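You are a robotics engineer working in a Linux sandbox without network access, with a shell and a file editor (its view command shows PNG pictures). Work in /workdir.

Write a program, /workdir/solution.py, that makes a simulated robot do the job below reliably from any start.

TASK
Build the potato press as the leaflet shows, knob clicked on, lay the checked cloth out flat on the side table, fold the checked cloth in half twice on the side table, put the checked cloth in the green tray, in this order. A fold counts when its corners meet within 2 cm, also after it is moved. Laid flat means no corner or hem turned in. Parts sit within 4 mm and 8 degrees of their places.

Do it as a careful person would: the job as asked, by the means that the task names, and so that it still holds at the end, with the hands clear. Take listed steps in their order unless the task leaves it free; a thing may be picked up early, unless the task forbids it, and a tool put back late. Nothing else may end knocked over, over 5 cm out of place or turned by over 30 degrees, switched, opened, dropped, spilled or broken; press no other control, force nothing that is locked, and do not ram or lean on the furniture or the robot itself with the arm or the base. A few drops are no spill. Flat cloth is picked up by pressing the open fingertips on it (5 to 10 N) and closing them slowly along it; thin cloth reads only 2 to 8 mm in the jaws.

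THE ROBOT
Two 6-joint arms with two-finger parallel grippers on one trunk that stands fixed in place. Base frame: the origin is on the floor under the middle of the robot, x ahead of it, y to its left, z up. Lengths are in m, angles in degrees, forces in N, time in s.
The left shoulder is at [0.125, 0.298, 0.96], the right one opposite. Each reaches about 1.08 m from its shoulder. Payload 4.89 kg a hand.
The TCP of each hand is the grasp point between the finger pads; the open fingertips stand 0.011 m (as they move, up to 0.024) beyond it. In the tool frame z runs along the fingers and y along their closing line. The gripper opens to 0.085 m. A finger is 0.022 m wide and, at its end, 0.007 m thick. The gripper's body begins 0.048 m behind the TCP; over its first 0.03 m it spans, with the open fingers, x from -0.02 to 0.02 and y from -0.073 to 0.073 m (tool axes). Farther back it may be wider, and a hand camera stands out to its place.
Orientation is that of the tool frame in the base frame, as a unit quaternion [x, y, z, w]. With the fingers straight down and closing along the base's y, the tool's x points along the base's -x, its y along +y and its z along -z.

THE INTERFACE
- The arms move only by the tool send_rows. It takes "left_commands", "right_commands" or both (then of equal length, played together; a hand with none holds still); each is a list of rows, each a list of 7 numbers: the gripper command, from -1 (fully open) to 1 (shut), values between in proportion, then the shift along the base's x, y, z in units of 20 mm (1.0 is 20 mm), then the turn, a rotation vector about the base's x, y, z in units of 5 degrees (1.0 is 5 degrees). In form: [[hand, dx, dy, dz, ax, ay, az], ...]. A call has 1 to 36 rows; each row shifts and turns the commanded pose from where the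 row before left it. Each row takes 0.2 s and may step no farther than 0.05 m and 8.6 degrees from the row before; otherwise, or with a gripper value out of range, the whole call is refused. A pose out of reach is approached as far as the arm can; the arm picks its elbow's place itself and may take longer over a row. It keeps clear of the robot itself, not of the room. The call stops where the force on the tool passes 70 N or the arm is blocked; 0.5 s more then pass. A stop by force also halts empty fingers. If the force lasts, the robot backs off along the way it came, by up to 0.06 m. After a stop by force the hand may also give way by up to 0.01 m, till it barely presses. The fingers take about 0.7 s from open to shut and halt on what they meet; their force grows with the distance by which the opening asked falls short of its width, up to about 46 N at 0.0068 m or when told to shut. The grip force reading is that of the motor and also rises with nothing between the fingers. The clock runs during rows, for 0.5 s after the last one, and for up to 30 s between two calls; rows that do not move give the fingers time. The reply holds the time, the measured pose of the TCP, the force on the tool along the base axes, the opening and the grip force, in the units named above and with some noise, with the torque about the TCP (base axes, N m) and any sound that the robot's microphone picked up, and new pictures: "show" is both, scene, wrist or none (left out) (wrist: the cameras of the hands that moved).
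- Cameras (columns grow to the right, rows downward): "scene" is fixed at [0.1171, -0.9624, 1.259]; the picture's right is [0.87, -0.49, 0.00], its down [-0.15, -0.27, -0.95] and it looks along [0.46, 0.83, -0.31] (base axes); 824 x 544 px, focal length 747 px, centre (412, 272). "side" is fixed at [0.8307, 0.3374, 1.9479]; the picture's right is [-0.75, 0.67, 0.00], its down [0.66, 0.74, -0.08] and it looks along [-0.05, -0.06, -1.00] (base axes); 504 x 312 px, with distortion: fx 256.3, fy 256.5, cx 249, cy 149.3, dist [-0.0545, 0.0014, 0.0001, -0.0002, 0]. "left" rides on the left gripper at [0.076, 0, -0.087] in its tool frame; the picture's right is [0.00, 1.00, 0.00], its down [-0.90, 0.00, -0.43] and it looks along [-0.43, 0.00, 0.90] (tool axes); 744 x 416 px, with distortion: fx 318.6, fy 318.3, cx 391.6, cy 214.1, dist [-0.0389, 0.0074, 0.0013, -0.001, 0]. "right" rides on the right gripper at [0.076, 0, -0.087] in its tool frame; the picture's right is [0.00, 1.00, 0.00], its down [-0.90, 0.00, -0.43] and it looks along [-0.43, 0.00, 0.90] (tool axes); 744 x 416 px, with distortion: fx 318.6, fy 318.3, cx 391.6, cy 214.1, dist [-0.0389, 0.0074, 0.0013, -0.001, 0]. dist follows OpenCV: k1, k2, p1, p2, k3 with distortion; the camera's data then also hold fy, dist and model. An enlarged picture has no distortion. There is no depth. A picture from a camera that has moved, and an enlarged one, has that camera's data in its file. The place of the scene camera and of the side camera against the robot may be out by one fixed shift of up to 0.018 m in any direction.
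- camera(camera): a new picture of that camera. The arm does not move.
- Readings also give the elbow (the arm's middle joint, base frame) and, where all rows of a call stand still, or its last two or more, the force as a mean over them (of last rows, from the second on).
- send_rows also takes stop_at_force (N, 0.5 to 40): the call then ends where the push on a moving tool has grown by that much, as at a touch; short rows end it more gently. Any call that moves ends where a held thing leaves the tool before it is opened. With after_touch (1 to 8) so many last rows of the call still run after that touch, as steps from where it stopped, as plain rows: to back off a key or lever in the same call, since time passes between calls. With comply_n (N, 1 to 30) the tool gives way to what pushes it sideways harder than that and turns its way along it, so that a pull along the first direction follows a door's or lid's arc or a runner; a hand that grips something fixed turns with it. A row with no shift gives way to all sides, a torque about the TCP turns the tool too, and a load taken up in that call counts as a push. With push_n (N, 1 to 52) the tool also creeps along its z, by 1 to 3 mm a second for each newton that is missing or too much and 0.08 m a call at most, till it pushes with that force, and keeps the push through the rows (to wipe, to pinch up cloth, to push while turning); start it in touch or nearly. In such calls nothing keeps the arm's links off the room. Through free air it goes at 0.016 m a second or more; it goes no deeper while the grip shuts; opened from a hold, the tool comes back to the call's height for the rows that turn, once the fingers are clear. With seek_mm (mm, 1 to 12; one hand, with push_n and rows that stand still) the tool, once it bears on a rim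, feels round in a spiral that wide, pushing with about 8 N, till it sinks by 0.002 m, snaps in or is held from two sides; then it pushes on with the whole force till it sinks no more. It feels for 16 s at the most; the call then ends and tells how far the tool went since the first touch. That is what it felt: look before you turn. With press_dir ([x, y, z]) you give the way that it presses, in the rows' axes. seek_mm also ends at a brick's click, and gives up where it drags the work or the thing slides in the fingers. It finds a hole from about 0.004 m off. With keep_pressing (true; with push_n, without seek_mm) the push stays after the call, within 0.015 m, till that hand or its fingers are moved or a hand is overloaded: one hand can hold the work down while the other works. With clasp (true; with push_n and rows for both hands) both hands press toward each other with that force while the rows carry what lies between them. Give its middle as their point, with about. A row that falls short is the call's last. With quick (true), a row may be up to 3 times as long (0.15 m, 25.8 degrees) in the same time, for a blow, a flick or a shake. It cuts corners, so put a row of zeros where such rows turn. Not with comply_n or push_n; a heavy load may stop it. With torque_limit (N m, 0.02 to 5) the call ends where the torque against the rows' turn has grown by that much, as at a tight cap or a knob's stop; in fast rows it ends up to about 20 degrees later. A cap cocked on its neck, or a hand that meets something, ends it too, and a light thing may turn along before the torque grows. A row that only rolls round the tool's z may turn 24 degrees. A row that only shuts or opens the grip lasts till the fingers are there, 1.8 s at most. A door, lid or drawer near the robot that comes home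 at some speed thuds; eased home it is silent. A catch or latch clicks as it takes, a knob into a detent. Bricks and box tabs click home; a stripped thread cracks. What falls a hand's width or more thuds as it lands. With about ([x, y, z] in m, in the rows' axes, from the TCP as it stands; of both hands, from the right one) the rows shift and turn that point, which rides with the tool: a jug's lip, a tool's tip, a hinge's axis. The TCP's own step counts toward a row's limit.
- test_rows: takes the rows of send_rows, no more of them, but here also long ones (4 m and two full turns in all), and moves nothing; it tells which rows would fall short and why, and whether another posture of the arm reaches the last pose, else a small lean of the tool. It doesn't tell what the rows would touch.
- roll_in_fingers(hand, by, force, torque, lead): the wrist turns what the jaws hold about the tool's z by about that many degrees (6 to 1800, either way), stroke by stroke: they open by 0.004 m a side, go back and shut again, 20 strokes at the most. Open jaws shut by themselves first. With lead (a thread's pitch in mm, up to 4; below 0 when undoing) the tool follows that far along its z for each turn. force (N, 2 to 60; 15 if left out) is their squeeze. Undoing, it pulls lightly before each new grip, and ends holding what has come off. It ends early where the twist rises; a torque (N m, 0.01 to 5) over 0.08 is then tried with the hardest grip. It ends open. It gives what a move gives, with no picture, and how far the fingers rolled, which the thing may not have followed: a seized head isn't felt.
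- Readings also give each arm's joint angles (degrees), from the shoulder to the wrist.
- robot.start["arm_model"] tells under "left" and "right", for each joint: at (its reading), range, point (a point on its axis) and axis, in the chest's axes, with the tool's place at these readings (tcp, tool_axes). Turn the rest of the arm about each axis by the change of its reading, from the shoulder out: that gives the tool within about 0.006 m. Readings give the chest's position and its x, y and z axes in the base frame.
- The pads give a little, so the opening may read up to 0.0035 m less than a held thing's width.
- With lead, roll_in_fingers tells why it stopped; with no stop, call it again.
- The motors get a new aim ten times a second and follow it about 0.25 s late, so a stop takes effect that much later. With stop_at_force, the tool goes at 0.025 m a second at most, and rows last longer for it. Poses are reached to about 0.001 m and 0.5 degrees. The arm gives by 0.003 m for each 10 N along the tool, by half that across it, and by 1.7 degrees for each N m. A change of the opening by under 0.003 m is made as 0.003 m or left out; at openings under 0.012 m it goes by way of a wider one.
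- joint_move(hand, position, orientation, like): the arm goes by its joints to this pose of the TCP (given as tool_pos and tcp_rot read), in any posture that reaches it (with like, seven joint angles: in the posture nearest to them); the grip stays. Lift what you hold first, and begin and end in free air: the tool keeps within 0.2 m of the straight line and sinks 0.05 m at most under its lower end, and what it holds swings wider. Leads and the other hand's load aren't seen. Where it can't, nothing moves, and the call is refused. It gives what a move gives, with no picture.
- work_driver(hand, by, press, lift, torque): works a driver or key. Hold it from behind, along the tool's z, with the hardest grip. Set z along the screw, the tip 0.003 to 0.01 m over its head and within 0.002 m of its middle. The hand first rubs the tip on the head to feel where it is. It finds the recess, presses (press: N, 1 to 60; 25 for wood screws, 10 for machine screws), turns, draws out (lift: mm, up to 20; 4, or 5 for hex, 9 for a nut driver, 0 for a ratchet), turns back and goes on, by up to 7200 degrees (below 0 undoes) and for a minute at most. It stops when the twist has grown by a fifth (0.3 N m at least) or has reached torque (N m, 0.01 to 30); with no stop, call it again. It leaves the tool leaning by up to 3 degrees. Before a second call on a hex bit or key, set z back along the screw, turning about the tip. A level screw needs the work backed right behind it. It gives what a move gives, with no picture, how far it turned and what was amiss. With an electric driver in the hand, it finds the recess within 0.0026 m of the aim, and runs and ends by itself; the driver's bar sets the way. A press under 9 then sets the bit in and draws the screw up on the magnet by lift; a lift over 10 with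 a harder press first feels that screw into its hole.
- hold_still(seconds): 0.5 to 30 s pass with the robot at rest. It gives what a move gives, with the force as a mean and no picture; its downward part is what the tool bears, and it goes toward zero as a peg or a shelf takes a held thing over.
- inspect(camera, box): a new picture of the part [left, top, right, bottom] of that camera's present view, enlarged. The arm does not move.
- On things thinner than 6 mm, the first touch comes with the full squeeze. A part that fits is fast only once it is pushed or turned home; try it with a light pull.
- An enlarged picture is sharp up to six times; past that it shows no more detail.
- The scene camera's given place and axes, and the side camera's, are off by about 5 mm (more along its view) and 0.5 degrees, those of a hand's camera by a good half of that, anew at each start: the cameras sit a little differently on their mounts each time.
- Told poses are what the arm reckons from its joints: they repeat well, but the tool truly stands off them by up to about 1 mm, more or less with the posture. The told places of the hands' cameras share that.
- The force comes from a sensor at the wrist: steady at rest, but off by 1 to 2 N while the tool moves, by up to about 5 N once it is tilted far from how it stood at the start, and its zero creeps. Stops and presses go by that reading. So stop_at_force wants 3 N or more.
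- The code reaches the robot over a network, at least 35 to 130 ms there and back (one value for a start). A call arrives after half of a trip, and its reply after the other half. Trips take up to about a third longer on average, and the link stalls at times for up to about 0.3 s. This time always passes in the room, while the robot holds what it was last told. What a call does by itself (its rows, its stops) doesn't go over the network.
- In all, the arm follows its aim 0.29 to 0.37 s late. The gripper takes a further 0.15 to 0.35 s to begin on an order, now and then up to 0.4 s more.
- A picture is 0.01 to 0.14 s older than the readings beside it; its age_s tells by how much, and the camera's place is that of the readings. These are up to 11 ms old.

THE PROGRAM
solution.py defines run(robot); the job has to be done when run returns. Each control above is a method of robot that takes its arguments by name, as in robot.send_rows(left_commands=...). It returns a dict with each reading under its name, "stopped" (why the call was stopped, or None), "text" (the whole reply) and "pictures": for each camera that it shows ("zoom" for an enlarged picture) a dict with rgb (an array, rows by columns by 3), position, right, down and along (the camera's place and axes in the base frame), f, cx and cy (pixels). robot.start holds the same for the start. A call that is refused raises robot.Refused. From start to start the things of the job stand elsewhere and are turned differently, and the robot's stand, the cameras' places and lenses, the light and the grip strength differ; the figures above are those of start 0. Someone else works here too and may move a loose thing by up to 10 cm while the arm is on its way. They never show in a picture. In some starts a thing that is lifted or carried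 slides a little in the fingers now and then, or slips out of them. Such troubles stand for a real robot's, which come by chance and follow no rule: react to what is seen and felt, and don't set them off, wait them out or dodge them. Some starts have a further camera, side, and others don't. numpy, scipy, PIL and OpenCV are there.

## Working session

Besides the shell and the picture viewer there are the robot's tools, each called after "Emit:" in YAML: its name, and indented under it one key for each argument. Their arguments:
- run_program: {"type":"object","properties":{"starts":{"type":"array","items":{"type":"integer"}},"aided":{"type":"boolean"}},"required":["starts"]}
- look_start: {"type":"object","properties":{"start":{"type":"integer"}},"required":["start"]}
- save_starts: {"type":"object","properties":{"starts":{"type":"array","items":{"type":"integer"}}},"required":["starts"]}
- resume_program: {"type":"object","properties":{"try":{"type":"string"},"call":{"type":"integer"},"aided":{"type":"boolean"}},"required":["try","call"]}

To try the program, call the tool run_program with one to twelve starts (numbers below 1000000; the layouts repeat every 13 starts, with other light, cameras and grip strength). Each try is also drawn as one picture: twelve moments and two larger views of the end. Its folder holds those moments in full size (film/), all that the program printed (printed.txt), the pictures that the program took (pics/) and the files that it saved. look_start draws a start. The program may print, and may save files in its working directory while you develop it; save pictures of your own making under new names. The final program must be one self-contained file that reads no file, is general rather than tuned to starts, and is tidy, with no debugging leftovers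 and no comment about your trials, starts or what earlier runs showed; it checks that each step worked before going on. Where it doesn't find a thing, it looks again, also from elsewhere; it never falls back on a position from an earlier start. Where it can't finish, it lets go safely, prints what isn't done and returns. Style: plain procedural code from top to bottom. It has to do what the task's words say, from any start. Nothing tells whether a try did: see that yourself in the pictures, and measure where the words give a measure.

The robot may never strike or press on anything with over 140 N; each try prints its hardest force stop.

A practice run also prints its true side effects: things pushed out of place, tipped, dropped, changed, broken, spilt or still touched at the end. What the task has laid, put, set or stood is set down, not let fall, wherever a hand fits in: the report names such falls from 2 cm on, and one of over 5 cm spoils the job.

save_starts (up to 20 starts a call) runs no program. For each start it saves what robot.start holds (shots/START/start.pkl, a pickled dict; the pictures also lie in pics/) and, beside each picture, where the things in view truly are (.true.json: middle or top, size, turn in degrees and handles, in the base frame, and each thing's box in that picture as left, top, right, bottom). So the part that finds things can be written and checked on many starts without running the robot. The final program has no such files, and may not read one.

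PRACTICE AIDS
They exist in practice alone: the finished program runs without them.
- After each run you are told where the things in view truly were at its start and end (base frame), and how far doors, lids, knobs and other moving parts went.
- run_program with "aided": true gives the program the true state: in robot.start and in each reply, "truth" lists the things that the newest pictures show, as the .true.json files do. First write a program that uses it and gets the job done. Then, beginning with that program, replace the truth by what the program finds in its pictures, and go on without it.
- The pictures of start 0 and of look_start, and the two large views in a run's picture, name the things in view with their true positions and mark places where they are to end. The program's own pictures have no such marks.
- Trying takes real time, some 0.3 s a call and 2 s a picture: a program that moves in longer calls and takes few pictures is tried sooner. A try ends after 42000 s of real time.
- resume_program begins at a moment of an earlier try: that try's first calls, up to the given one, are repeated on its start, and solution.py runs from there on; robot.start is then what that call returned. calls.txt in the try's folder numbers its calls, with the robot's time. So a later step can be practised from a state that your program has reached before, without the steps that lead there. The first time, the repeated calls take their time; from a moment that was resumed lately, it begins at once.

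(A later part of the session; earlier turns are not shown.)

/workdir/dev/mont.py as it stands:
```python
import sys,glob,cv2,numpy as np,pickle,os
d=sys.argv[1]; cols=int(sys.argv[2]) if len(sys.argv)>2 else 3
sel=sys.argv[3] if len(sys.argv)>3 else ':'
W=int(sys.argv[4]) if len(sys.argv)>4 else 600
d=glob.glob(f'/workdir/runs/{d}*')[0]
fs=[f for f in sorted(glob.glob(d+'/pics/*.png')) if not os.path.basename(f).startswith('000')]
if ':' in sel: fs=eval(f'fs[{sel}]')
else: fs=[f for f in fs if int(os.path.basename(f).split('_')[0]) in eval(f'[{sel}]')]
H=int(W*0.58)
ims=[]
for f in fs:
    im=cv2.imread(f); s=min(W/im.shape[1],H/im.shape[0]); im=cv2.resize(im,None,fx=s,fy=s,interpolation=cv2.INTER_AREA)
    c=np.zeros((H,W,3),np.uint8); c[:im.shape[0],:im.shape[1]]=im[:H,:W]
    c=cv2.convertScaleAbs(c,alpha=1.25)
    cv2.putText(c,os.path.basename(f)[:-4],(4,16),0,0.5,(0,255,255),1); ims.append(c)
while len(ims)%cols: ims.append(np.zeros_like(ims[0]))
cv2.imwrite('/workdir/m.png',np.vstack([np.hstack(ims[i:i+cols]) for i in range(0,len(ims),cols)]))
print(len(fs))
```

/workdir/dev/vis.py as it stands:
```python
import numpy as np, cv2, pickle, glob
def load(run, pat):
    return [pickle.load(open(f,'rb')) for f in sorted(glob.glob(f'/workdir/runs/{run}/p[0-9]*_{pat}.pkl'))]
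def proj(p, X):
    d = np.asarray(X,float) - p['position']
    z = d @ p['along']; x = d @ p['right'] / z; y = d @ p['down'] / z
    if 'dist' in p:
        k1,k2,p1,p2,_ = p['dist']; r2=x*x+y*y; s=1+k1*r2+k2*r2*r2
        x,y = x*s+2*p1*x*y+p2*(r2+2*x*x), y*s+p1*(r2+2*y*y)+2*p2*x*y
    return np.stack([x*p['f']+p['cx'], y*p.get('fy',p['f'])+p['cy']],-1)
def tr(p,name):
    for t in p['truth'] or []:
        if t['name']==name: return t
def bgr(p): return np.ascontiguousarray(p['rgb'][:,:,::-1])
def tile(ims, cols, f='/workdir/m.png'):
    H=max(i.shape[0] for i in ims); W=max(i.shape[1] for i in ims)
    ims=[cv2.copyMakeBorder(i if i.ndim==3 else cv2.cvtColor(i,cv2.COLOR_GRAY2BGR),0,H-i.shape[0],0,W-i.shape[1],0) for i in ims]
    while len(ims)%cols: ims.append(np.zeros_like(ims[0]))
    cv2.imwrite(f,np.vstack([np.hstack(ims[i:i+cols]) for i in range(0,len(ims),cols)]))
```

Emit:
run_program:
  starts: [0,1,2,3,8,10,7,12]
  aided: true

```text
start 0: the program ran to its end; ended at 31 s after 13 calls; force stops 0; side effects: wring cloth is still touched; picture: runs/005_start0/film.png
truly, at the start (base frame, m): press beaker middle [0.871, 0.436, 0.777], turned 27.0 degrees; press sieve middle [0.883, 0.665, 0.775], turned -50.0 degrees; press plunger middle [0.741, 0.639, 0.789], turned 76.0 degrees; guide lid middle [0.746, 0.454, 0.751], turned -90.0 degrees; press knob middle [0.671, 0.362, 0.755], turned -75.0 degrees; checked cloth middle [0.858, 0.165, 0.759], its own corners [[0.773, 0.204, 0.749], [0.833, 0.106, 0.741], [0.955, 0.112, 0.741], [0.897, 0.312, 0.741]], 28% lying open; side table top [0.895, 0.2, 0.74], turned -90.0 degrees; cloth tray top [0.909, -0.182, 0.744], turned -58.0 degrees
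truly, at the end (base frame, m): press beaker middle [0.871, 0.436, 0.777], turned 27.0 degrees; press sieve middle [0.883, 0.665, 0.775], turned -50.0 degrees; press plunger middle [0.741, 0.639, 0.789], turned 76.0 degrees; guide lid middle [0.746, 0.454, 0.751], turned -90.0 degrees; press knob middle [0.671, 0.362, 0.755], turned -75.0 degrees; checked cloth middle [0.588, 0.294, 0.837], its own corners [[0.476, 0.291, 0.767], [0.743, 0.275, 0.741], [0.578, 0.24, 0.738], [0.559, 0.295, 1.051]], 23% lying open; side table top [0.895, 0.2, 0.74], turned -90.0 degrees; cloth tray top [0.909, -0.182, 0.744], turned -58.0 degrees
layout 0 off 0.012 spin 0
pinch left t 9.7 [0.8954 0.2994 0.7653] F [ 0.3 -0.2  7.2] w 0.0075 gf 39.0 None
pinched {'centre': [0.858, 0.166, 0.759], 'top_z': 0.803, 'own_corners': [[0.773, 0.204, 0.749], [0.833, 0.106, 0.741], [0.955, 0.112, 0.741], [0.895, 0.304, 0.74]], 'lies_open': 0.28}
hang left t 13.8 [0.5481 0.0897 1.0956] F [-0.5 -0.3 -0.1] w 0.002 gf 12.9 None
hang {'centre': [0.589, 0.116, 0.853], 'top_z': 1.08, 'own_corners': [[0.478, 0.071, 0.784], [0.739, 0.196, 0.741], [0.539, 0.021, 0.753], [0.548, 0.091, 1.067]], 'lies_open': 0.22}
kite {'centre': [0.806, 0.192, 0.755], 'top_z': 0.783, 'own_corners': [[0.732, 0.107, 0.745], [0.866, 0.273, 0.741], [0.698, 0.083, 0.741], [0.973, 0.241, 0.762]], 'lies_open': 0.31}
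pinch right t 27.1 [0.7022 0.095  0.7657] F [-0.6  0.1  7.1] w 0.0 gf 37.1 None
pinched {'centre': [0.805, 0.19, 0.755], 'top_z': 0.782, 'own_corners': [[0.732, 0.102, 0.747], [0.866, 0.273, 0.741], [0.705, 0.092, 0.74], [0.973, 0.241, 0.762]], 'lies_open': 0.31}
yaws -45.0 45.0
two left t 31.3 [0.5606 0.2933 1.0795] F [-0.3  0.4 -0.2] w 0.002 gf 13.3 None
two right t 31.3 [0.5588 0.0451 1.0756] F [-0.1 -0.2 -0.2] w 0.0 gf 37.5 None

start 1: the program ran to its end; ended at 92 s after 37 calls; force stops 0; side effects: none; picture: runs/005_start1/film.png
truly, at the start (base frame, m): press beaker middle [0.867, 0.509, 0.777], turned 35.0 degrees; press sieve middle [0.884, 0.685, 0.775], turned -173.0 degrees; press plunger middle [0.764, 0.662, 0.789], turned 48.0 degrees; guide lid middle [0.738, 0.516, 0.751], turned -85.0 degrees; press knob middle [0.851, 0.386, 0.755], turned 57.0 degrees; checked cloth middle [0.905, 0.208, 0.76], its own corners [[0.807, 0.223, 0.75], [0.872, 0.165, 0.741], [0.994, 0.139, 0.741], [0.984, 0.364, 0.747]], 32% lying open; cloth tray top [0.868, -0.178, 0.744], turned -65.0 degrees; green tray middle [0.868, -0.178, 0.752], turned -65.0 degrees
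truly, at the end (base frame, m): press beaker middle [0.867, 0.509, 0.777], turned 35.0 degrees; press sieve middle [0.884, 0.685, 0.775], turned -173.0 degrees; press plunger middle [0.764, 0.662, 0.789], turned 48.0 degrees; guide lid middle [0.738, 0.516, 0.751], turned -85.0 degrees; press knob middle [0.851, 0.386, 0.755], turned 57.0 degrees; checked cloth middle [0.875, 0.118, 0.748], its own corners [[0.803, 0.052, 0.762], [0.771, 0.077, 0.741], [0.735, 0.071, 0.743], [0.93, 0.298, 0.741]], 36% lying open; side table top [0.895, 0.2, 0.74], turned -90.0 degrees; cloth tray top [0.868, -0.178, 0.744], turned -65.0 degrees; green tray middle [0.868, -0.178, 0.752], turned -65.0 degrees
d): the force on the tool changed by as much as was asked; the commanded pose now lies on the row's line, as far along as the tool got
two {'centre': [0.562, 0.11, 1.013], 'top_z': 1.073, 'own_corners': [[0.507, 0.044, 0.976], [0.544, 0.021, 0.899], [0.538, 0.064, 0.878], [0.57, 0.307, 1.05]], 'lies_open': 0.21}
flat {'centre': [0.875, 0.118, 0.748], 'top_z': 0.773, 'own_corners': [[0.803, 0.052, 0.762], [0.771, 0.077, 0.741], [0.735, 0.071, 0.743], [0.93, 0.298, 0.741]], 'lies_open': 0.36}
sides [0.27764366 0.04571652 0.03655133 0.29926243]
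style 0 {'left': (array([0.79895258, 0.07537106]), 86.6648570593398), 'right': (array([0.73662894, 0.09895258]), -3.335142940660205)}
ODD ['left hand out of reach, approached as far as the arm can: row 9 (row 9: the arm would meet the other arm; short by 0.021 m and 7.0 degrees)', 'right hand out of reach, approached as far as the arm can: row 9 (row 9: the arm would meet the other arm; short by 0.019 m and 0.0 degrees)']
pinch left t 67.8 [0.7855 0.1008 0.8939] F [4.9 0.4 0.7] w 0.0 gf 34.9 None
pinch right t 67.8 [0.7072 0.0399 0.8554] F [-4.3 -0.9  0.1] w 0.0 gf 35.4 None
ODD ['left hand out of reach, approached as far as the arm can: row 1 (row 1: the arm would meet the other arm; short by 0.014 m and 3.0 degrees)', 'right hand out of reach, approached as far as the arm can: row 1 (row 1: the arm would meet the other arm; short by 0.012 m and 0.0 degrees)']
stopped stopped in row 1 (left hand): the arm was blocked (hand on the other arm); the commanded pose is now the measured one
held {'centre': [0.875, 0.118, 0.748], 'top_z': 0.773, 'own_corners': [[0.803, 0.052, 0.762], [0.771, 0.077, 0.741], [0.735, 0.071, 0.743], [0.93, 0.298, 0.741]], 'lies_open': 0.36}
fold1 {'centre': [0.875, 0.118, 0.748], 'top_z': 0.773, 'own_corners': [[0.803, 0.052, 0.762], [0.771, 0.077, 0.741], [0.735, 0.071, 0.743], [0.93, 0.298, 0.741]], 'lies_open': 0.36}
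gaps [0.27225356 0.07311635]
pinch left t 81.9 [0.853  0.3074 0.7637] F [-2.2 -1.7  6.2] w 0.0 gf 33.1 None
held {'centre': [0.875, 0.118, 0.748], 'top_z': 0.773, 'own_corners': [[0.803, 0.052, 0.762], [0.771, 0.077, 0.741], [0.735, 0.071, 0.743], [0.93, 0.298, 0.741]], 'lies_open': 0.36}
fold2 {'centre': [0.875, 0.118, 0.748], 'top_z': 0.773, 'own_corners': [[0.803, 0.052, 0.762], [0.771, 0.077, 0.741], [0.735, 0.071, 0.743], [0.93, 0.298, 0.741]], 'lies_open': 0.36}
gaps [[0.    0.046 0.073 0.278]
 [0.046 0.    0.037 0.272]
 [0.073 0.037 0.    0.299]
 [0.278 0.272 0.299 0.   ]]

start 2: the program ran to its end; ended at 88 s after 37 calls; force stops 0; side effects: none; picture: runs/005_start2/film.png
truly, at the start (base frame, m): press beaker middle [0.781, 0.367, 0.777], turned -83.0 degrees; press sieve middle [0.876, 0.505, 0.775], turned -29.0 degrees; press plunger middle [0.739, 0.72, 0.789], turned -128.0 degrees; guide lid middle [0.718, 0.555, 0.751], turned -119.0 degrees; press knob middle [0.642, 0.39, 0.755], turned -62.0 degrees; checked cloth middle [0.922, 0.186, 0.76], its own corners [[0.837, 0.208, 0.761], [0.894, 0.136, 0.741], [1.01, 0.121, 0.741], [0.974, 0.35, 0.741]], 29% lying open; side table top [0.895, 0.2, 0.74], turned -90.0 degrees; cloth tray top [0.865, -0.165, 0.744], turned -71.0 degrees; green tray middle [0.865, -0.165, 0.752], turned -71.0 degrees
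truly, at the end (base frame, m): press beaker middle [0.987, 0.378, 0.777], turned -78.0 degrees; press sieve middle [0.876, 0.505, 0.775], turned -29.0 degrees; press plunger middle [0.739, 0.72, 0.789], turned -128.0 degrees; guide lid middle [0.718, 0.555, 0.751], turned -119.0 degrees; press knob middle [0.642, 0.39, 0.755], turned -62.0 degrees; checked cloth middle [0.794, 0.093, 0.745], its own corners [[0.79, 0.223, 0.741], [0.619, 0.007, 0.746], [0.952, 0.018, 0.742], [0.931, -0.01, 0.752]], 53% lying open; side table top [0.895, 0.2, 0.74], turned -90.0 degrees; cloth tray top [0.865, -0.165, 0.744], turned -71.0 degrees; green tray middle [0.865, -0.165, 0.752], turned -71.0 degrees
two right t 32.4 [0.5592 0.0459 1.0751] F [ 0.2 -0.7 -0.8] w 0.0012 gf 40.9 None
stopped stopped in row 8 (left hand): the force on the tool changed by as much as was asked; the commanded pose now lies on the row's line, as far along as the tool got
taut left t 35.0 [0.5608 0.3308 1.079 ] F [-0.3  0.   0.3] w 0.0016 gf 37.8 stopped in row 8 (left hand): the force on the tool changed by as much as was asked; the commanded pose now lies on the row's line, as far along as the tool got
taut right t 35.0 [0.5593 0.0093 1.0753] F [ 0.4 -0.7 -0.9] w 0.0012 gf 40.2 stopped in row 8 (left hand): the force on the tool changed by as much as was asked; the commanded pose now lies on the row's line, as far along as the tool got
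two {'centre': [0.567, 0.183, 0.906], 'top_z': 1.065, 'own_corners': [[0.547, 0.353, 0.75], [0.587, 0.03, 0.737], [0.561, 0.011, 1.05], [0.564, 0.328, 1.055]], 'lies_open': 0.11}
flat {'centre': [0.775, 0.174, 0.741], 'top_z': 0.75, 'own_corners': [[0.61, 0.34, 0.741], [0.616, 0.006, 0.743], [0.941, 0.011, 0.748], [0.938, 0.33, 0.741]], 'lies_open': 0.97}
sides [0.3281524  0.33405987 0.32507691 0.3190909 ]
style 1 {'left': (array([0.61984657, 0.31992402]), 89.56129663232724), 'right': (array([0.62615284, 0.02592285]), -90.43870336767276)}
pinch left t 62.2 [0.6189 0.3183 0.7679] F [ 0.6 -0.9  7.1] w 0.007 gf 10.8 None
pinch right t 62.2 [0.6269 0.0275 0.7653] F [-0.1  0.6  7. ] w 0.0016 gf 40.6 None
stopped stopped in row 4 (left hand): the held thing left the tool; the commanded pose is now the measured one
held {'centre': [0.772, 0.166, 0.745], 'top_z': 0.806, 'own_corners': [[0.598, 0.319, 0.741], [0.636, 0.033, 0.77], [0.94, 0.005, 0.746], [0.929, 0.331, 0.741]], 'lies_open': 0.92}
fold1 {'centre': [0.77, 0.166, 0.741], 'top_z': 0.748, 'own_corners': [[0.599, 0.324, 0.741], [0.611, -0.001, 0.745], [0.94, 0.005, 0.747], [0.929, 0.331, 0.741]], 'lies_open': 0.98}
gaps [0.33007423 0.32906078]
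pinch left t 78.6 [0.8582 0.3181 0.7649] F [-0.4 -0.9  7.6] w 0.0023 gf 40.7 None
held {'centre': [0.794, 0.094, 0.745], 'top_z': 0.773, 'own_corners': [[0.789, 0.223, 0.741], [0.619, 0.007, 0.746], [0.952, 0.018, 0.741], [0.925, 0.036, 0.747]], 'lies_open': 0.51}
fold2 {'centre': [0.794, 0.093, 0.745], 'top_z': 0.775, 'own_corners': [[0.79, 0.223, 0.741], [0.619, 0.007, 0.746], [0.952, 0.018, 0.742], [0.931, -0.01, 0.752]], 'lies_open': 0.53}
gaps [[0.    0.276 0.261 0.273]
 [0.276 0.    0.333 0.313]
 [0.261 0.333 0.    0.036]
 [0.273 0.313 0.036 0.   ]]

start 3: the program ran to its end; ended at 35 s after 13 calls; force stops 0; side effects: wring cloth is still touched; picture: runs/005_start3/film.png
truly, at the start (base frame, m): press beaker middle [0.817, 0.53, 0.777], turned 169.0 degrees; press sieve middle [0.876, 0.699, 0.775], turned 37.0 degrees; press plunger middle [0.726, 0.694, 0.789], turned 96.0 degrees; guide lid middle [0.646, 0.539, 0.751], turned -51.0 degrees; press knob middle [0.812, 0.414, 0.755], turned -63.0 degrees; checked cloth middle [0.887, 0.206, 0.762], its own corners [[0.796, 0.22, 0.749], [0.854, 0.148, 0.741], [0.96, 0.128, 0.741], [0.965, 0.355, 0.762]], 29% lying open; cloth tray top [0.848, -0.153, 0.744], turned -117.0 degrees; green tray middle [0.848, -0.153, 0.752], turned -117.0 degrees
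truly, at the end (base frame, m): press beaker middle [0.817, 0.53, 0.777], turned 169.0 degrees; press sieve middle [0.876, 0.699, 0.775], turned 37.0 degrees; press plunger middle [0.726, 0.694, 0.789], turned 96.0 degrees; guide lid middle [0.646, 0.539, 0.751], turned -51.0 degrees; press knob middle [0.812, 0.414, 0.755], turned -63.0 degrees; checked cloth middle [0.557, 0.274, 0.85], its own corners [[0.549, 0.303, 0.78], [0.56, 0.219, 0.65], [0.576, 0.224, 0.766], [0.565, 0.29, 1.043]], 14% lying open; side table top [0.895, 0.2, 0.74], turned -90.0 degrees; cloth tray top [0.848, -0.153, 0.744], turned -117.0 degrees
layout 3 off 0.028 spin 0
pinch left t 9.5 [0.9519 0.3313 0.7659] F [-0.2 -1.2  6.5] w 0.0025 gf 39.6 None
pinched {'centre': [0.888, 0.209, 0.762], 'top_z': 0.812, 'own_corners': [[0.796, 0.219, 0.748], [0.854, 0.148, 0.741], [0.96, 0.128, 0.741], [0.959, 0.344, 0.74]], 'lies_open': 0.28}
hang left t 13.9 [0.5493 0.0898 1.0954] F [0.3 0.  0.3] w 0.0025 gf 39.6 None
hang {'centre': [0.555, 0.09, 0.868], 'top_z': 1.083, 'own_corners': [[0.577, 0.207, 0.81], [0.613, 0.112, 0.741], [0.552, 0.055, 0.784], [0.558, 0.096, 1.059]], 'lies_open': 0.13}
kite {'centre': [0.777, 0.196, 0.745], 'top_z': 0.777, 'own_corners': [[0.69, 0.267, 0.741], [0.568, 0.157, 0.709], [0.726, 0.113, 0.742], [0.979, 0.244, 0.753]], 'lies_open': 0.7}
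pinch right t 29.9 [0.735  0.1398 0.766 ] F [-0.9 -1.1  5.8] w 0.0 gf 32.7 None
pinched {'centre': [0.78, 0.201, 0.745], 'top_z': 0.778, 'own_corners': [[0.691, 0.268, 0.741], [0.567, 0.155, 0.717], [0.733, 0.129, 0.741], [0.979, 0.244, 0.754]], 'lies_open': 0.68}
yaws -45.0 45.0
two left t 34.9 [0.5611 0.2816 1.0797] F [ 0.5 -0.2  0.1] w 0.0025 gf 39.8 None
two right t 34.9 [0.5592 0.0584 1.076 ] F [0.1 0.  0.3] w 0.0 gf 31.9 None

start 8: the program ran to its end; ended at 34 s after 13 calls; force stops 0; side effects: wring cloth is still touched; picture: runs/005_start8/film.png
truly, at the start (base frame, m): press beaker middle [0.9, 0.45, 0.777], turned -45.0 degrees; press sieve middle [0.899, 0.63, 0.775], turned -164.0 degrees; press plunger middle [0.696, 0.642, 0.789], turned 173.0 degrees; guide lid middle [0.69, 0.422, 0.751], turned 70.0 degrees; press knob middle [0.789, 0.468, 0.755], turned 10.0 degrees; checked cloth middle [0.862, 0.168, 0.761], its own corners [[0.777, 0.213, 0.752], [0.827, 0.123, 0.741], [0.923, 0.07, 0.741], [0.964, 0.298, 0.741]], 30% lying open; side table top [0.895, 0.2, 0.74], turned -90.0 degrees; cloth tray top [0.858, -0.165, 0.744], turned -116.0 degrees; door lever middle [0.489, 0.972, 1.021], turned to -0.0 degrees (shut 0.0, open 40.0)
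truly, at the end (base frame, m): press beaker middle [0.9, 0.45, 0.777], turned -45.0 degrees; press sieve middle [0.899, 0.63, 0.775], turned -164.0 degrees; press plunger middle [0.696, 0.642, 0.789], turned 173.0 degrees; guide lid middle [0.69, 0.422, 0.751], turned 70.0 degrees; press knob middle [0.789, 0.468, 0.755], turned 10.0 degrees; checked cloth middle [0.556, 0.27, 0.835], its own corners [[0.453, 0.247, 0.774], [0.539, 0.244, 0.615], [0.581, 0.3, 0.779], [0.564, 0.29, 1.054]], 16% lying open; side table top [0.895, 0.2, 0.74], turned -90.0 degrees; cloth tray top [0.858, -0.165, 0.744], turned -116.0 degrees
truly, parts that move: door lever turns from 0 (shut) to 40 (open) degrees: -0 at the start, -0 to -0 on the way, -0 at the end
layout 8 off 0.012 spin -60
pinch left t 9.7 [0.9576 0.2885 0.7654] F [-1.1  0.5  6.5] w 0.0015 gf 41.1 None
pinched {'centre': [0.864, 0.171, 0.761], 'top_z': 0.816, 'own_corners': [[0.776, 0.213, 0.753], [0.827, 0.123, 0.741], [0.923, 0.07, 0.741], [0.962, 0.286, 0.74]], 'lies_open': 0.3}
hang left t 14.1 [0.5491 0.0909 1.0959] F [ 0.8 -0.1 -0.4] w 0.0015 gf 41.0 None
hang {'centre': [0.542, 0.07, 0.853], 'top_z': 1.083, 'own_corners': [[0.534, 0.184, 0.781], [0.499, 0.013, 0.639], [0.569, 0.004, 0.798], [0.549, 0.085, 1.071]], 'lies_open': 0.13}
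kite {'centre': [0.759, 0.206, 0.743], 'top_z': 0.778, 'own_corners': [[0.712, 0.396, 0.741], [0.579, 0.172, 0.68], [0.699, 0.101, 0.741], [0.972, 0.233, 0.765]], 'lies_open': 0.8}
pinch right t 29.5 [0.7035 0.1131 0.7658] F [ 0.6 -0.6  7.5] w 0.0 gf 33.4 None
pinched {'centre': [0.76, 0.209, 0.743], 'top_z': 0.778, 'own_corners': [[0.713, 0.396, 0.741], [0.577, 0.169, 0.683], [0.703, 0.112, 0.74], [0.972, 0.233, 0.766]], 'lies_open': 0.78}
yaws -45.0 45.0
two left t 33.8 [0.5598 0.2934 1.079 ] F [ 0.1 -0.3 -0.8] w 0.0015 gf 40.3 None
two right t 33.8 [0.5591 0.0452 1.0765] F [-0.3  0.5  0.1] w 0.0 gf 33.2 None

start 10: the program ran to its end; ended at 94 s after 37 calls; force stops 0; side effects: none; picture: runs/005_start10/film.png
truly, at the start (base frame, m): press beaker middle [0.886, 0.443, 0.777], turned -88.0 degrees; press sieve middle [0.908, 0.598, 0.775], turned -135.0 degrees; press plunger middle [0.776, 0.543, 0.789], turned -99.0 degrees; guide lid middle [0.714, 0.41, 0.751], turned -15.0 degrees; press knob middle [0.66, 0.645, 0.755], turned -79.0 degrees; checked cloth middle [0.907, 0.173, 0.76], its own corners [[0.812, 0.186, 0.741], [0.896, 0.115, 0.741], [1.013, 0.124, 0.741], [0.911, 0.348, 0.741]], 35% lying open; side table top [0.895, 0.2, 0.74], turned -90.0 degrees; cloth tray top [0.891, -0.086, 0.744], turned -99.0 degrees
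truly, at the end (base frame, m): press beaker middle [0.886, 0.443, 0.777], turned -88.0 degrees; press sieve middle [0.908, 0.598, 0.775], turned -135.0 degrees; press plunger middle [0.776, 0.543, 0.789], turned -99.0 degrees; guide lid middle [0.714, 0.41, 0.751], turned -15.0 degrees; press knob middle [0.66, 0.645, 0.755], turned -79.0 degrees; checked cloth middle [0.819, 0.142, 0.747], its own corners [[0.804, 0.067, 0.757], [0.789, 0.127, 0.745], [0.702, 0.09, 0.743], [0.855, 0.28, 0.741]], 37% lying open; side table top [0.895, 0.2, 0.74], turned -90.0 degrees; cloth tray top [0.891, -0.086, 0.744], turned -99.0 degrees; green tray middle [0.891, -0.086, 0.752], turned -99.0 degrees
one
two right t 35.5 [0.5604 0.0784 1.0747] F [0.  0.  0.1] w 0.0025 gf 12.4 None
stopped stopped in row 7 (right hand): the force on the tool changed by as much as was asked; the commanded pose now lies on the row's line, as far along as the tool got
taut left t 37.5 [0.5615 0.3488 1.0794] F [ 0.3 -2.1  0.6] w 0.0017 gf 43.7 stopped in row 7 (right hand): the force on the tool changed by as much as was asked; the commanded pose now lies on the row's line, as far along as the tool got
taut right t 37.5 [0.5594 0.0562 1.0749] F [-0.4  2.6 -0.3] w 0.0025 gf 12.1 stopped in row 7 (right hand): the force on the tool changed by as much as was asked; the commanded pose now lies on the row's line, as far along as the tool got
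two {'centre': [0.569, 0.166, 0.959], 'top_z': 1.065, 'own_corners': [[0.515, 0.071, 0.989], [0.565, 0.043, 0.846], [0.576, 0.247, 0.764], [0.564, 0.347, 1.054]], 'lies_open': 0.19}
flat {'centre': [0.83, 0.17, 0.745], 'top_z': 0.773, 'own_corners': [[0.816, 0.082, 0.76], [0.741, 0.052, 0.747], [0.632, 0.224, 0.741], [0.93, 0.338, 0.749]], 'lies_open': 0.57}
sides [0.28045142 0.08181687 0.20371794 0.3191614 ]
style 1 {'left': (array([0.64853198, 0.20894365]), -68.89047061484234), 'right': (array([0.7431259 , 0.07425939]), -68.89047061484234)}
pinch left t 58.1 [0.6491 0.2088 0.7656] F [ 0.2 -0.7  6.2] w 0.0003 gf 46.3 None
pinch right t 58.1 [0.7435 0.0747 0.7685] F [0.  0.7 7.2] w 0.0064 gf 41.0 None
stopped stopped in row 15 (left hand): the held thing left the tool; the commanded pose is now the measured one
held {'centre': [0.822, 0.142, 0.751], 'top_z': 0.813, 'own_corners': [[0.804, 0.068, 0.754], [0.794, 0.065, 0.811], [0.705, 0.09, 0.752], [0.855, 0.28, 0.741]], 'lies_open': 0.35}
fold1 {'centre': [0.82, 0.141, 0.747], 'top_z': 0.772, 'own_corners': [[0.805, 0.066, 0.753], [0.789, 0.121, 0.743], [0.703, 0.087, 0.743], [0.855, 0.28, 0.741]], 'lies_open': 0.37}
gaps [0.24567662 0.05814637]
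pinch left t 85.1 [0.783  0.286  0.7641] F [-0.5  0.4  6.1] w 0.0 gf 29.2 None
held {'centre': [0.82, 0.141, 0.747], 'top_z': 0.772, 'own_corners': [[0.804, 0.066, 0.753], [0.789, 0.118, 0.747], [0.702, 0.088, 0.743], [0.855, 0.28, 0.741]], 'lies_open': 0.37}
fold2 {'centre': [0.819, 0.142, 0.747], 'top_z': 0.772, 'own_corners': [[0.804, 0.067, 0.757], [0.789, 0.127, 0.745], [0.702, 0.09, 0.743], [0.855, 0.28, 0.741]], 'lies_open': 0.37}
gaps [[0.    0.063 0.105 0.22 ]
 [0.063 0.    0.095 0.167]
 [0.105 0.095 0.    0.244]
 [0.22  0.167 0.244 0.   ]]

start 7: the program ran to its end; ended at 36 s after 13 calls; force stops 0; side effects: wring cloth is still touched; picture: runs/005_start7/film.png
truly, at the start (base frame, m): press beaker middle [0.867, 0.447, 0.777], turned -80.0 degrees; press sieve middle [0.904, 0.587, 0.775], turned -84.0 degrees; press plunger middle [0.79, 0.657, 0.789], turned -11.0 degrees; guide lid middle [0.74, 0.393, 0.751], turned 11.0 degrees; press knob middle [0.657, 0.511, 0.755], turned 64.0 degrees; checked cloth middle [0.847, 0.15, 0.765], its own corners [[0.778, 0.184, 0.741], [0.834, 0.091, 0.741], [0.926, 0.085, 0.741], [0.846, 0.266, 0.764]], 18% lying open; cloth tray top [0.826, -0.07, 0.744], turned -104.0 degrees; green tray middle [0.826, -0.07, 0.752], turned -104.0 degrees
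truly, at the end (base frame, m): press beaker middle [0.867, 0.447, 0.777], turned -80.0 degrees; press sieve middle [0.904, 0.587, 0.775], turned -84.0 degrees; press plunger middle [0.79, 0.657, 0.789], turned -11.0 degrees; guide lid middle [0.74, 0.393, 0.751], turned 11.0 degrees; press knob middle [0.657, 0.511, 0.755], turned 64.0 degrees; checked cloth middle [0.571, 0.311, 0.87], its own corners [[0.624, 0.306, 0.774], [0.534, 0.357, 0.657], [0.609, 0.291, 0.817], [0.568, 0.332, 1.063]], 14% lying open; side table top [0.895, 0.2, 0.74], turned -90.0 degrees; cloth tray top [0.826, -0.07, 0.744], turned -104.0 degrees
layout 7 off 0.028 spin 60
pinch left t 14.1 [0.8468 0.2384 0.7655] F [ 0.5 -1.8  7. ] w 0.0011 gf 49.9 None
pinched {'centre': [0.848, 0.152, 0.764], 'top_z': 0.807, 'own_corners': [[0.777, 0.185, 0.741], [0.834, 0.091, 0.741], [0.927, 0.087, 0.741], [0.856, 0.239, 0.749]], 'lies_open': 0.19}
hang left t 18.0 [0.5497 0.1471 1.0961] F [ 0.7  0.  -0.6] w 0.0011 gf 49.6 None
hang {'centre': [0.576, 0.134, 0.889], 'top_z': 1.112, 'own_corners': [[0.652, 0.148, 0.798], [0.515, 0.15, 0.679], [0.651, 0.18, 0.851], [0.559, 0.146, 1.08]], 'lies_open': 0.13}
kite {'centre': [0.81, 0.242, 0.749], 'top_z': 0.807, 'own_corners': [[0.734, 0.183, 0.741], [0.604, 0.326, 0.758], [0.761, 0.159, 0.741], [0.98, 0.295, 0.775]], 'lies_open': 0.38}
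pinch right t 31.4 [0.7676 0.1848 0.768 ] F [-1.1 -1.7  6.4] w 0.0 gf 40.0 None
pinched {'centre': [0.815, 0.253, 0.749], 'top_z': 0.807, 'own_corners': [[0.738, 0.201, 0.741], [0.612, 0.345, 0.759], [0.766, 0.177, 0.74], [0.98, 0.295, 0.775]], 'lies_open': 0.37}
yaws -45.0 45.0
two left t 36.3 [0.5613 0.3384 1.0787] F [ 0.2 -0.3 -0.4] w 0.0011 gf 49.4 None
two right t 36.3 [0.5601 0.1137 1.0767] F [-0.1  0.1 -0.1] w 0.0 gf 39.9 None

start 12: the program ran to its end; ended at 74 s after 37 calls; force stops 0; side effects: none; picture: runs/005_start12/film.png
truly, at the start (base frame, m): press beaker middle [0.874, 0.477, 0.777], turned -55.0 degrees; press sieve middle [0.862, 0.625, 0.775], turned -125.0 degrees; press plunger middle [0.718, 0.646, 0.789], turned -44.0 degrees; guide lid middle [0.717, 0.504, 0.751], turned -90.0 degrees; press knob middle [0.673, 0.352, 0.755], turned 111.0 degrees; checked cloth middle [0.818, 0.135, 0.766], its own corners [[0.751, 0.177, 0.748], [0.785, 0.082, 0.741], [0.913, 0.059, 0.744], [0.792, 0.207, 0.78]], 19% lying open; side table top [0.895, 0.2, 0.74], turned -90.0 degrees; cloth tray top [0.925, -0.111, 0.744], turned -69.0 degrees
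truly, at the end (base frame, m): press beaker middle [0.874, 0.477, 0.777], turned -55.0 degrees; press sieve middle [0.862, 0.625, 0.775], turned -125.0 degrees; press plunger middle [0.718, 0.646, 0.789], turned -44.0 degrees; guide lid middle [0.717, 0.504, 0.751], turned -90.0 degrees; press knob middle [0.673, 0.352, 0.755], turned 111.0 degrees; checked cloth middle [0.857, 0.145, 0.752], its own corners [[0.704, 0.162, 0.748], [0.692, 0.111, 0.756], [0.972, 0.064, 0.753], [0.98, 0.243, 0.775]], 33% lying open; side table top [0.895, 0.2, 0.74], turned -90.0 degrees; cloth tray top [0.925, -0.111, 0.744], turned -69.0 degrees; green tray middle [0.925, -0.111, 0.752], turned -69.0 degrees
in row 7 (right hand): the force on the tool changed by as much as was asked; the commanded pose now lies on the row's line, as far along as the tool got
taut right t 32.9 [0.5604 0.0508 1.0757] F [-0.3  0.6  0. ] w 0.0015 gf 38.0 stopped in row 7 (right hand): the force on the tool changed by as much as was asked; the commanded pose now lies on the row's line, as far along as the tool got
two {'centre': [0.575, 0.259, 0.984], 'top_z': 1.111, 'own_corners': [[0.602, 0.321, 0.846], [0.589, 0.223, 0.813], [0.561, 0.053, 1.052], [0.56, 0.339, 1.085]], 'lies_open': 0.15}
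flat {'centre': [0.856, 0.249, 0.749], 'top_z': 0.796, 'own_corners': [[0.727, 0.285, 0.741], [0.679, 0.213, 0.747], [0.924, 0.056, 0.75], [0.923, 0.319, 0.783]], 'lies_open': 0.46}
sides [0.20331257 0.08674099 0.29100344 0.26506414]
style 0 {'left': (array([0.73289369, 0.27454704]), 29.415598833095544), 'right': (array([0.68945296, 0.21889369]), -60.584401166904456)}
ODD ['right hand out of reach, approached as far as the arm can: row 9 (row 9: the arm would meet the other arm; short by 0.023 m and 3.0 degrees)']
pinch left t 50.2 [0.7327 0.2756 0.822 ] F [-1.   3.9 -2. ] w 0.0 gf 30.9 None
pinch right t 50.2 [0.6855 0.1989 0.8283] F [ 0.3 -4.3  2. ] w 0.0 gf 27.1 None
ODD ['left hand out of reach, approached as far as the arm can: row 1 (row 1: the arm would meet the other arm; short by 0.007 m and 0.0 degrees)', 'right hand out of reach, approached as far as the arm can: row 1 (row 1: the arm would meet the other arm; short by 0.013 m and 2.0 degrees)']
held {'centre': [0.856, 0.249, 0.749], 'top_z': 0.796, 'own_corners': [[0.727, 0.285, 0.741], [0.679, 0.213, 0.747], [0.924, 0.056, 0.75], [0.923, 0.319, 0.783]], 'lies_open': 0.46}
fold1 {'centre': [0.856, 0.249, 0.749], 'top_z': 0.796, 'own_corners': [[0.727, 0.285, 0.741], [0.679, 0.213, 0.747], [0.924, 0.056, 0.75], [0.923, 0.319, 0.783]], 'lies_open': 0.46}
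gaps [0.20331257 0.29100344]
pinch left t 64.8 [0.8523 0.309  0.7677] F [ 0.7 -1.   7.3] w 0.0015 gf 37.7 None
held {'centre': [0.857, 0.141, 0.752], 'top_z': 0.783, 'own_corners': [[0.708, 0.162, 0.751], [0.693, 0.113, 0.756], [0.972, 0.064, 0.753], [0.977, 0.24, 0.777]], 'lies_open': 0.33}
fold2 {'centre': [0.857, 0.145, 0.752], 'top_z': 0.786, 'own_corners': [[0.704, 0.162, 0.748], [0.692, 0.111, 0.756], [0.972, 0.064, 0.753], [0.98, 0.243, 0.775]], 'lies_open': 0.33}
gaps [[0.    0.053 0.285 0.289]
 [0.053 0.    0.284 0.317]
 [0.285 0.284 0.    0.181]
 [0.289 0.317 0.181 0.   ]]
```

```bash
cd /workdir
python3 - <<'EOF'
exec(open('/workdir/dev/vis.py').read())
ims=[]
for s in (0,1,2,3,7,8,10,12):
    p=load(f'005_start{s}','kite')[0]; im=cv2.convertScaleAbs(bgr(p),alpha=1.3)
    for k,c in enumerate(tr(p,'checked cloth')['own_corners']):
        u=proj(p,c).astype(int); cv2.circle(im,tuple(u),6,(0,0,255),1); cv2.putText(im,str(k),tuple(u+6),0,0.5,(0,0,255),1)
    im=im[:,140:600].copy(); cv2.putText(im,str(s),(5,20),0,0.7,(0,255,255),2)
    ims.append(im)
tile(ims,4)
ims=[]
for s in (0,1,2,3,7,8,10,12):
  for p in load(f'005_start{s}','pinched'):
    im=cv2.convertScaleAbs(bgr(p),alpha=1.4)[140:,200:590].copy(); cv2.putText(im,str(s),(5,20),0,0.7,(0,255,255),2)
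    ims.append(im)
tile(ims,4,'/workdir/m2.png')
EOF
```

```text
(no output)
```

View /workdir/m.png

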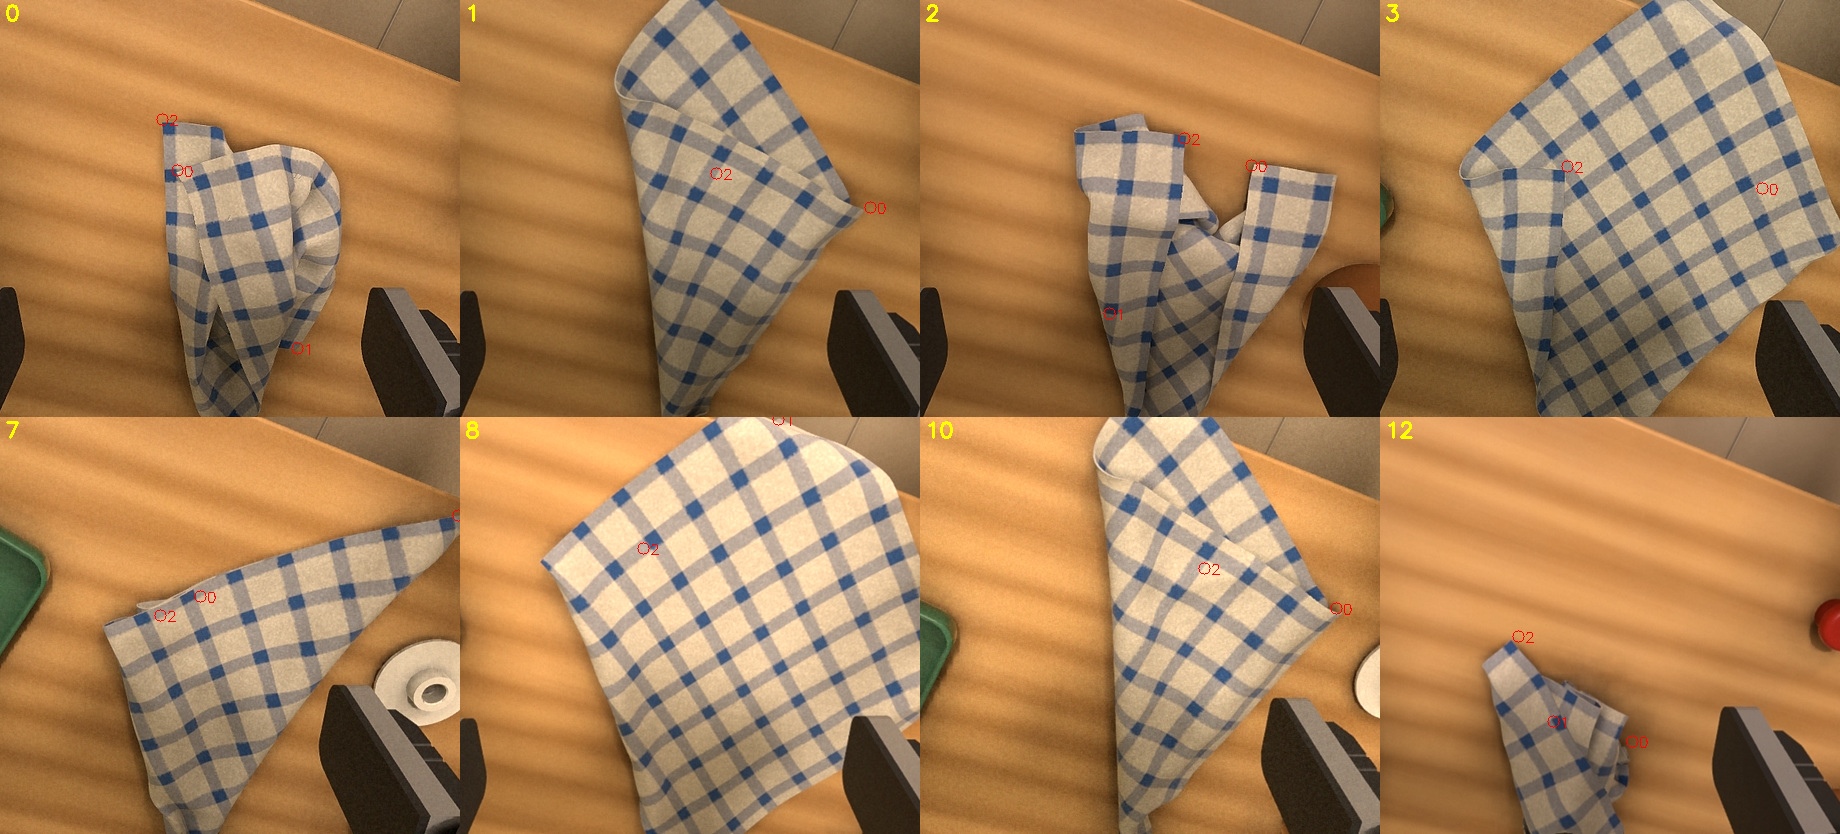

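View /workdir/m2.png

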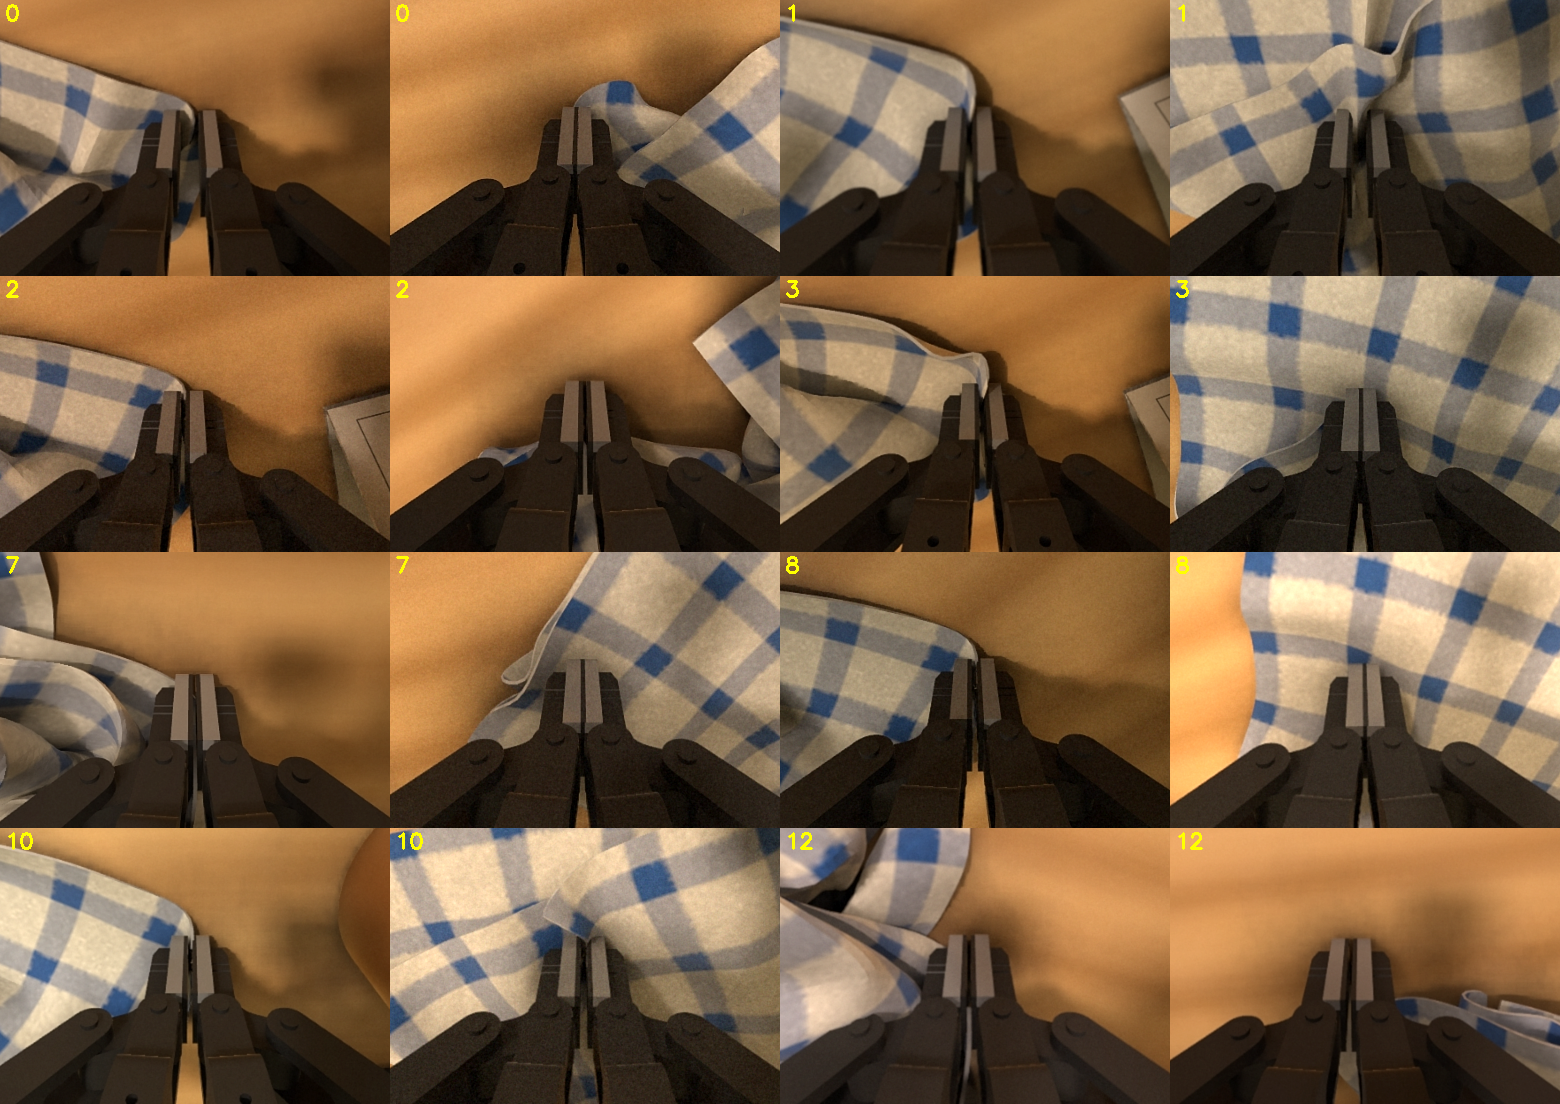

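```bash
cd /workdir; ls -l --time-style=full-iso runs/005_start2/*.pkl | awk '{print $7,$9}'; cat runs/005_start2/calls.txt | tr '\n' ';'; python3 dev/mont.py 005_start2 3 3: 600
```

```text
07:42:51.490466647 runs/005_start2/p001_pinched.pkl
07:43:54.515418256 runs/005_start2/p002_hang.pkl
07:45:32.479491121 runs/005_start2/p003_kite.pkl
07:46:54.251064068 runs/005_start2/p004_pinched.pkl
07:48:24.614486836 runs/005_start2/p005_two.pkl
07:50:34.277076669 runs/005_start2/p006_flat.pkl
07:52:49.609423874 runs/005_start2/p007_pinchedf.pkl
07:53:10.206061318 runs/005_start2/p008_held.pkl
07:53:57.853540832 runs/005_start2/p009_fold1.pkl
07:55:50.737535762 runs/005_start2/p010_held.pkl
07:56:33.777151988 runs/005_start2/p011_fold2.pkl
1 2.4 s send_rows;2 4.3 s send_rows;3 8.7 s send_rows;4 8.7 s camera;5 13.5 s send_rows;6 13.6 s camera;7 18.0 s send_rows;8 21.0 s send_rows;9 21.1 s inspect;10 23.9 s send_rows;11 28.0 s send_rows;12 28.1 s camera;13 32.4 s send_rows;14 35.0 s send_rows;15 35.0 s camera;16 40.1 s send_rows;17 42.3 s send_rows;18 45.8 s send_rows;19 48.7 s send_rows;20 48.8 s inspect;21 53.5 s send_rows;22 62.2 s send_rows;23 62.3 s camera;24 63.6 s send_rows;25 63.7 s camera;26 66.5 s send_rows;27 70.0 s send_rows;28 72.2 s send_rows;29 72.3 s inspect;30 74.9 s send_rows;31 78.6 s send_rows;32 82.9 s send_rows;33 83.0 s camera;34 85.0 s send_rows;35 86.5 s send_rows;36 88.2 s send_rows;37 88.3 s inspect;8
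```

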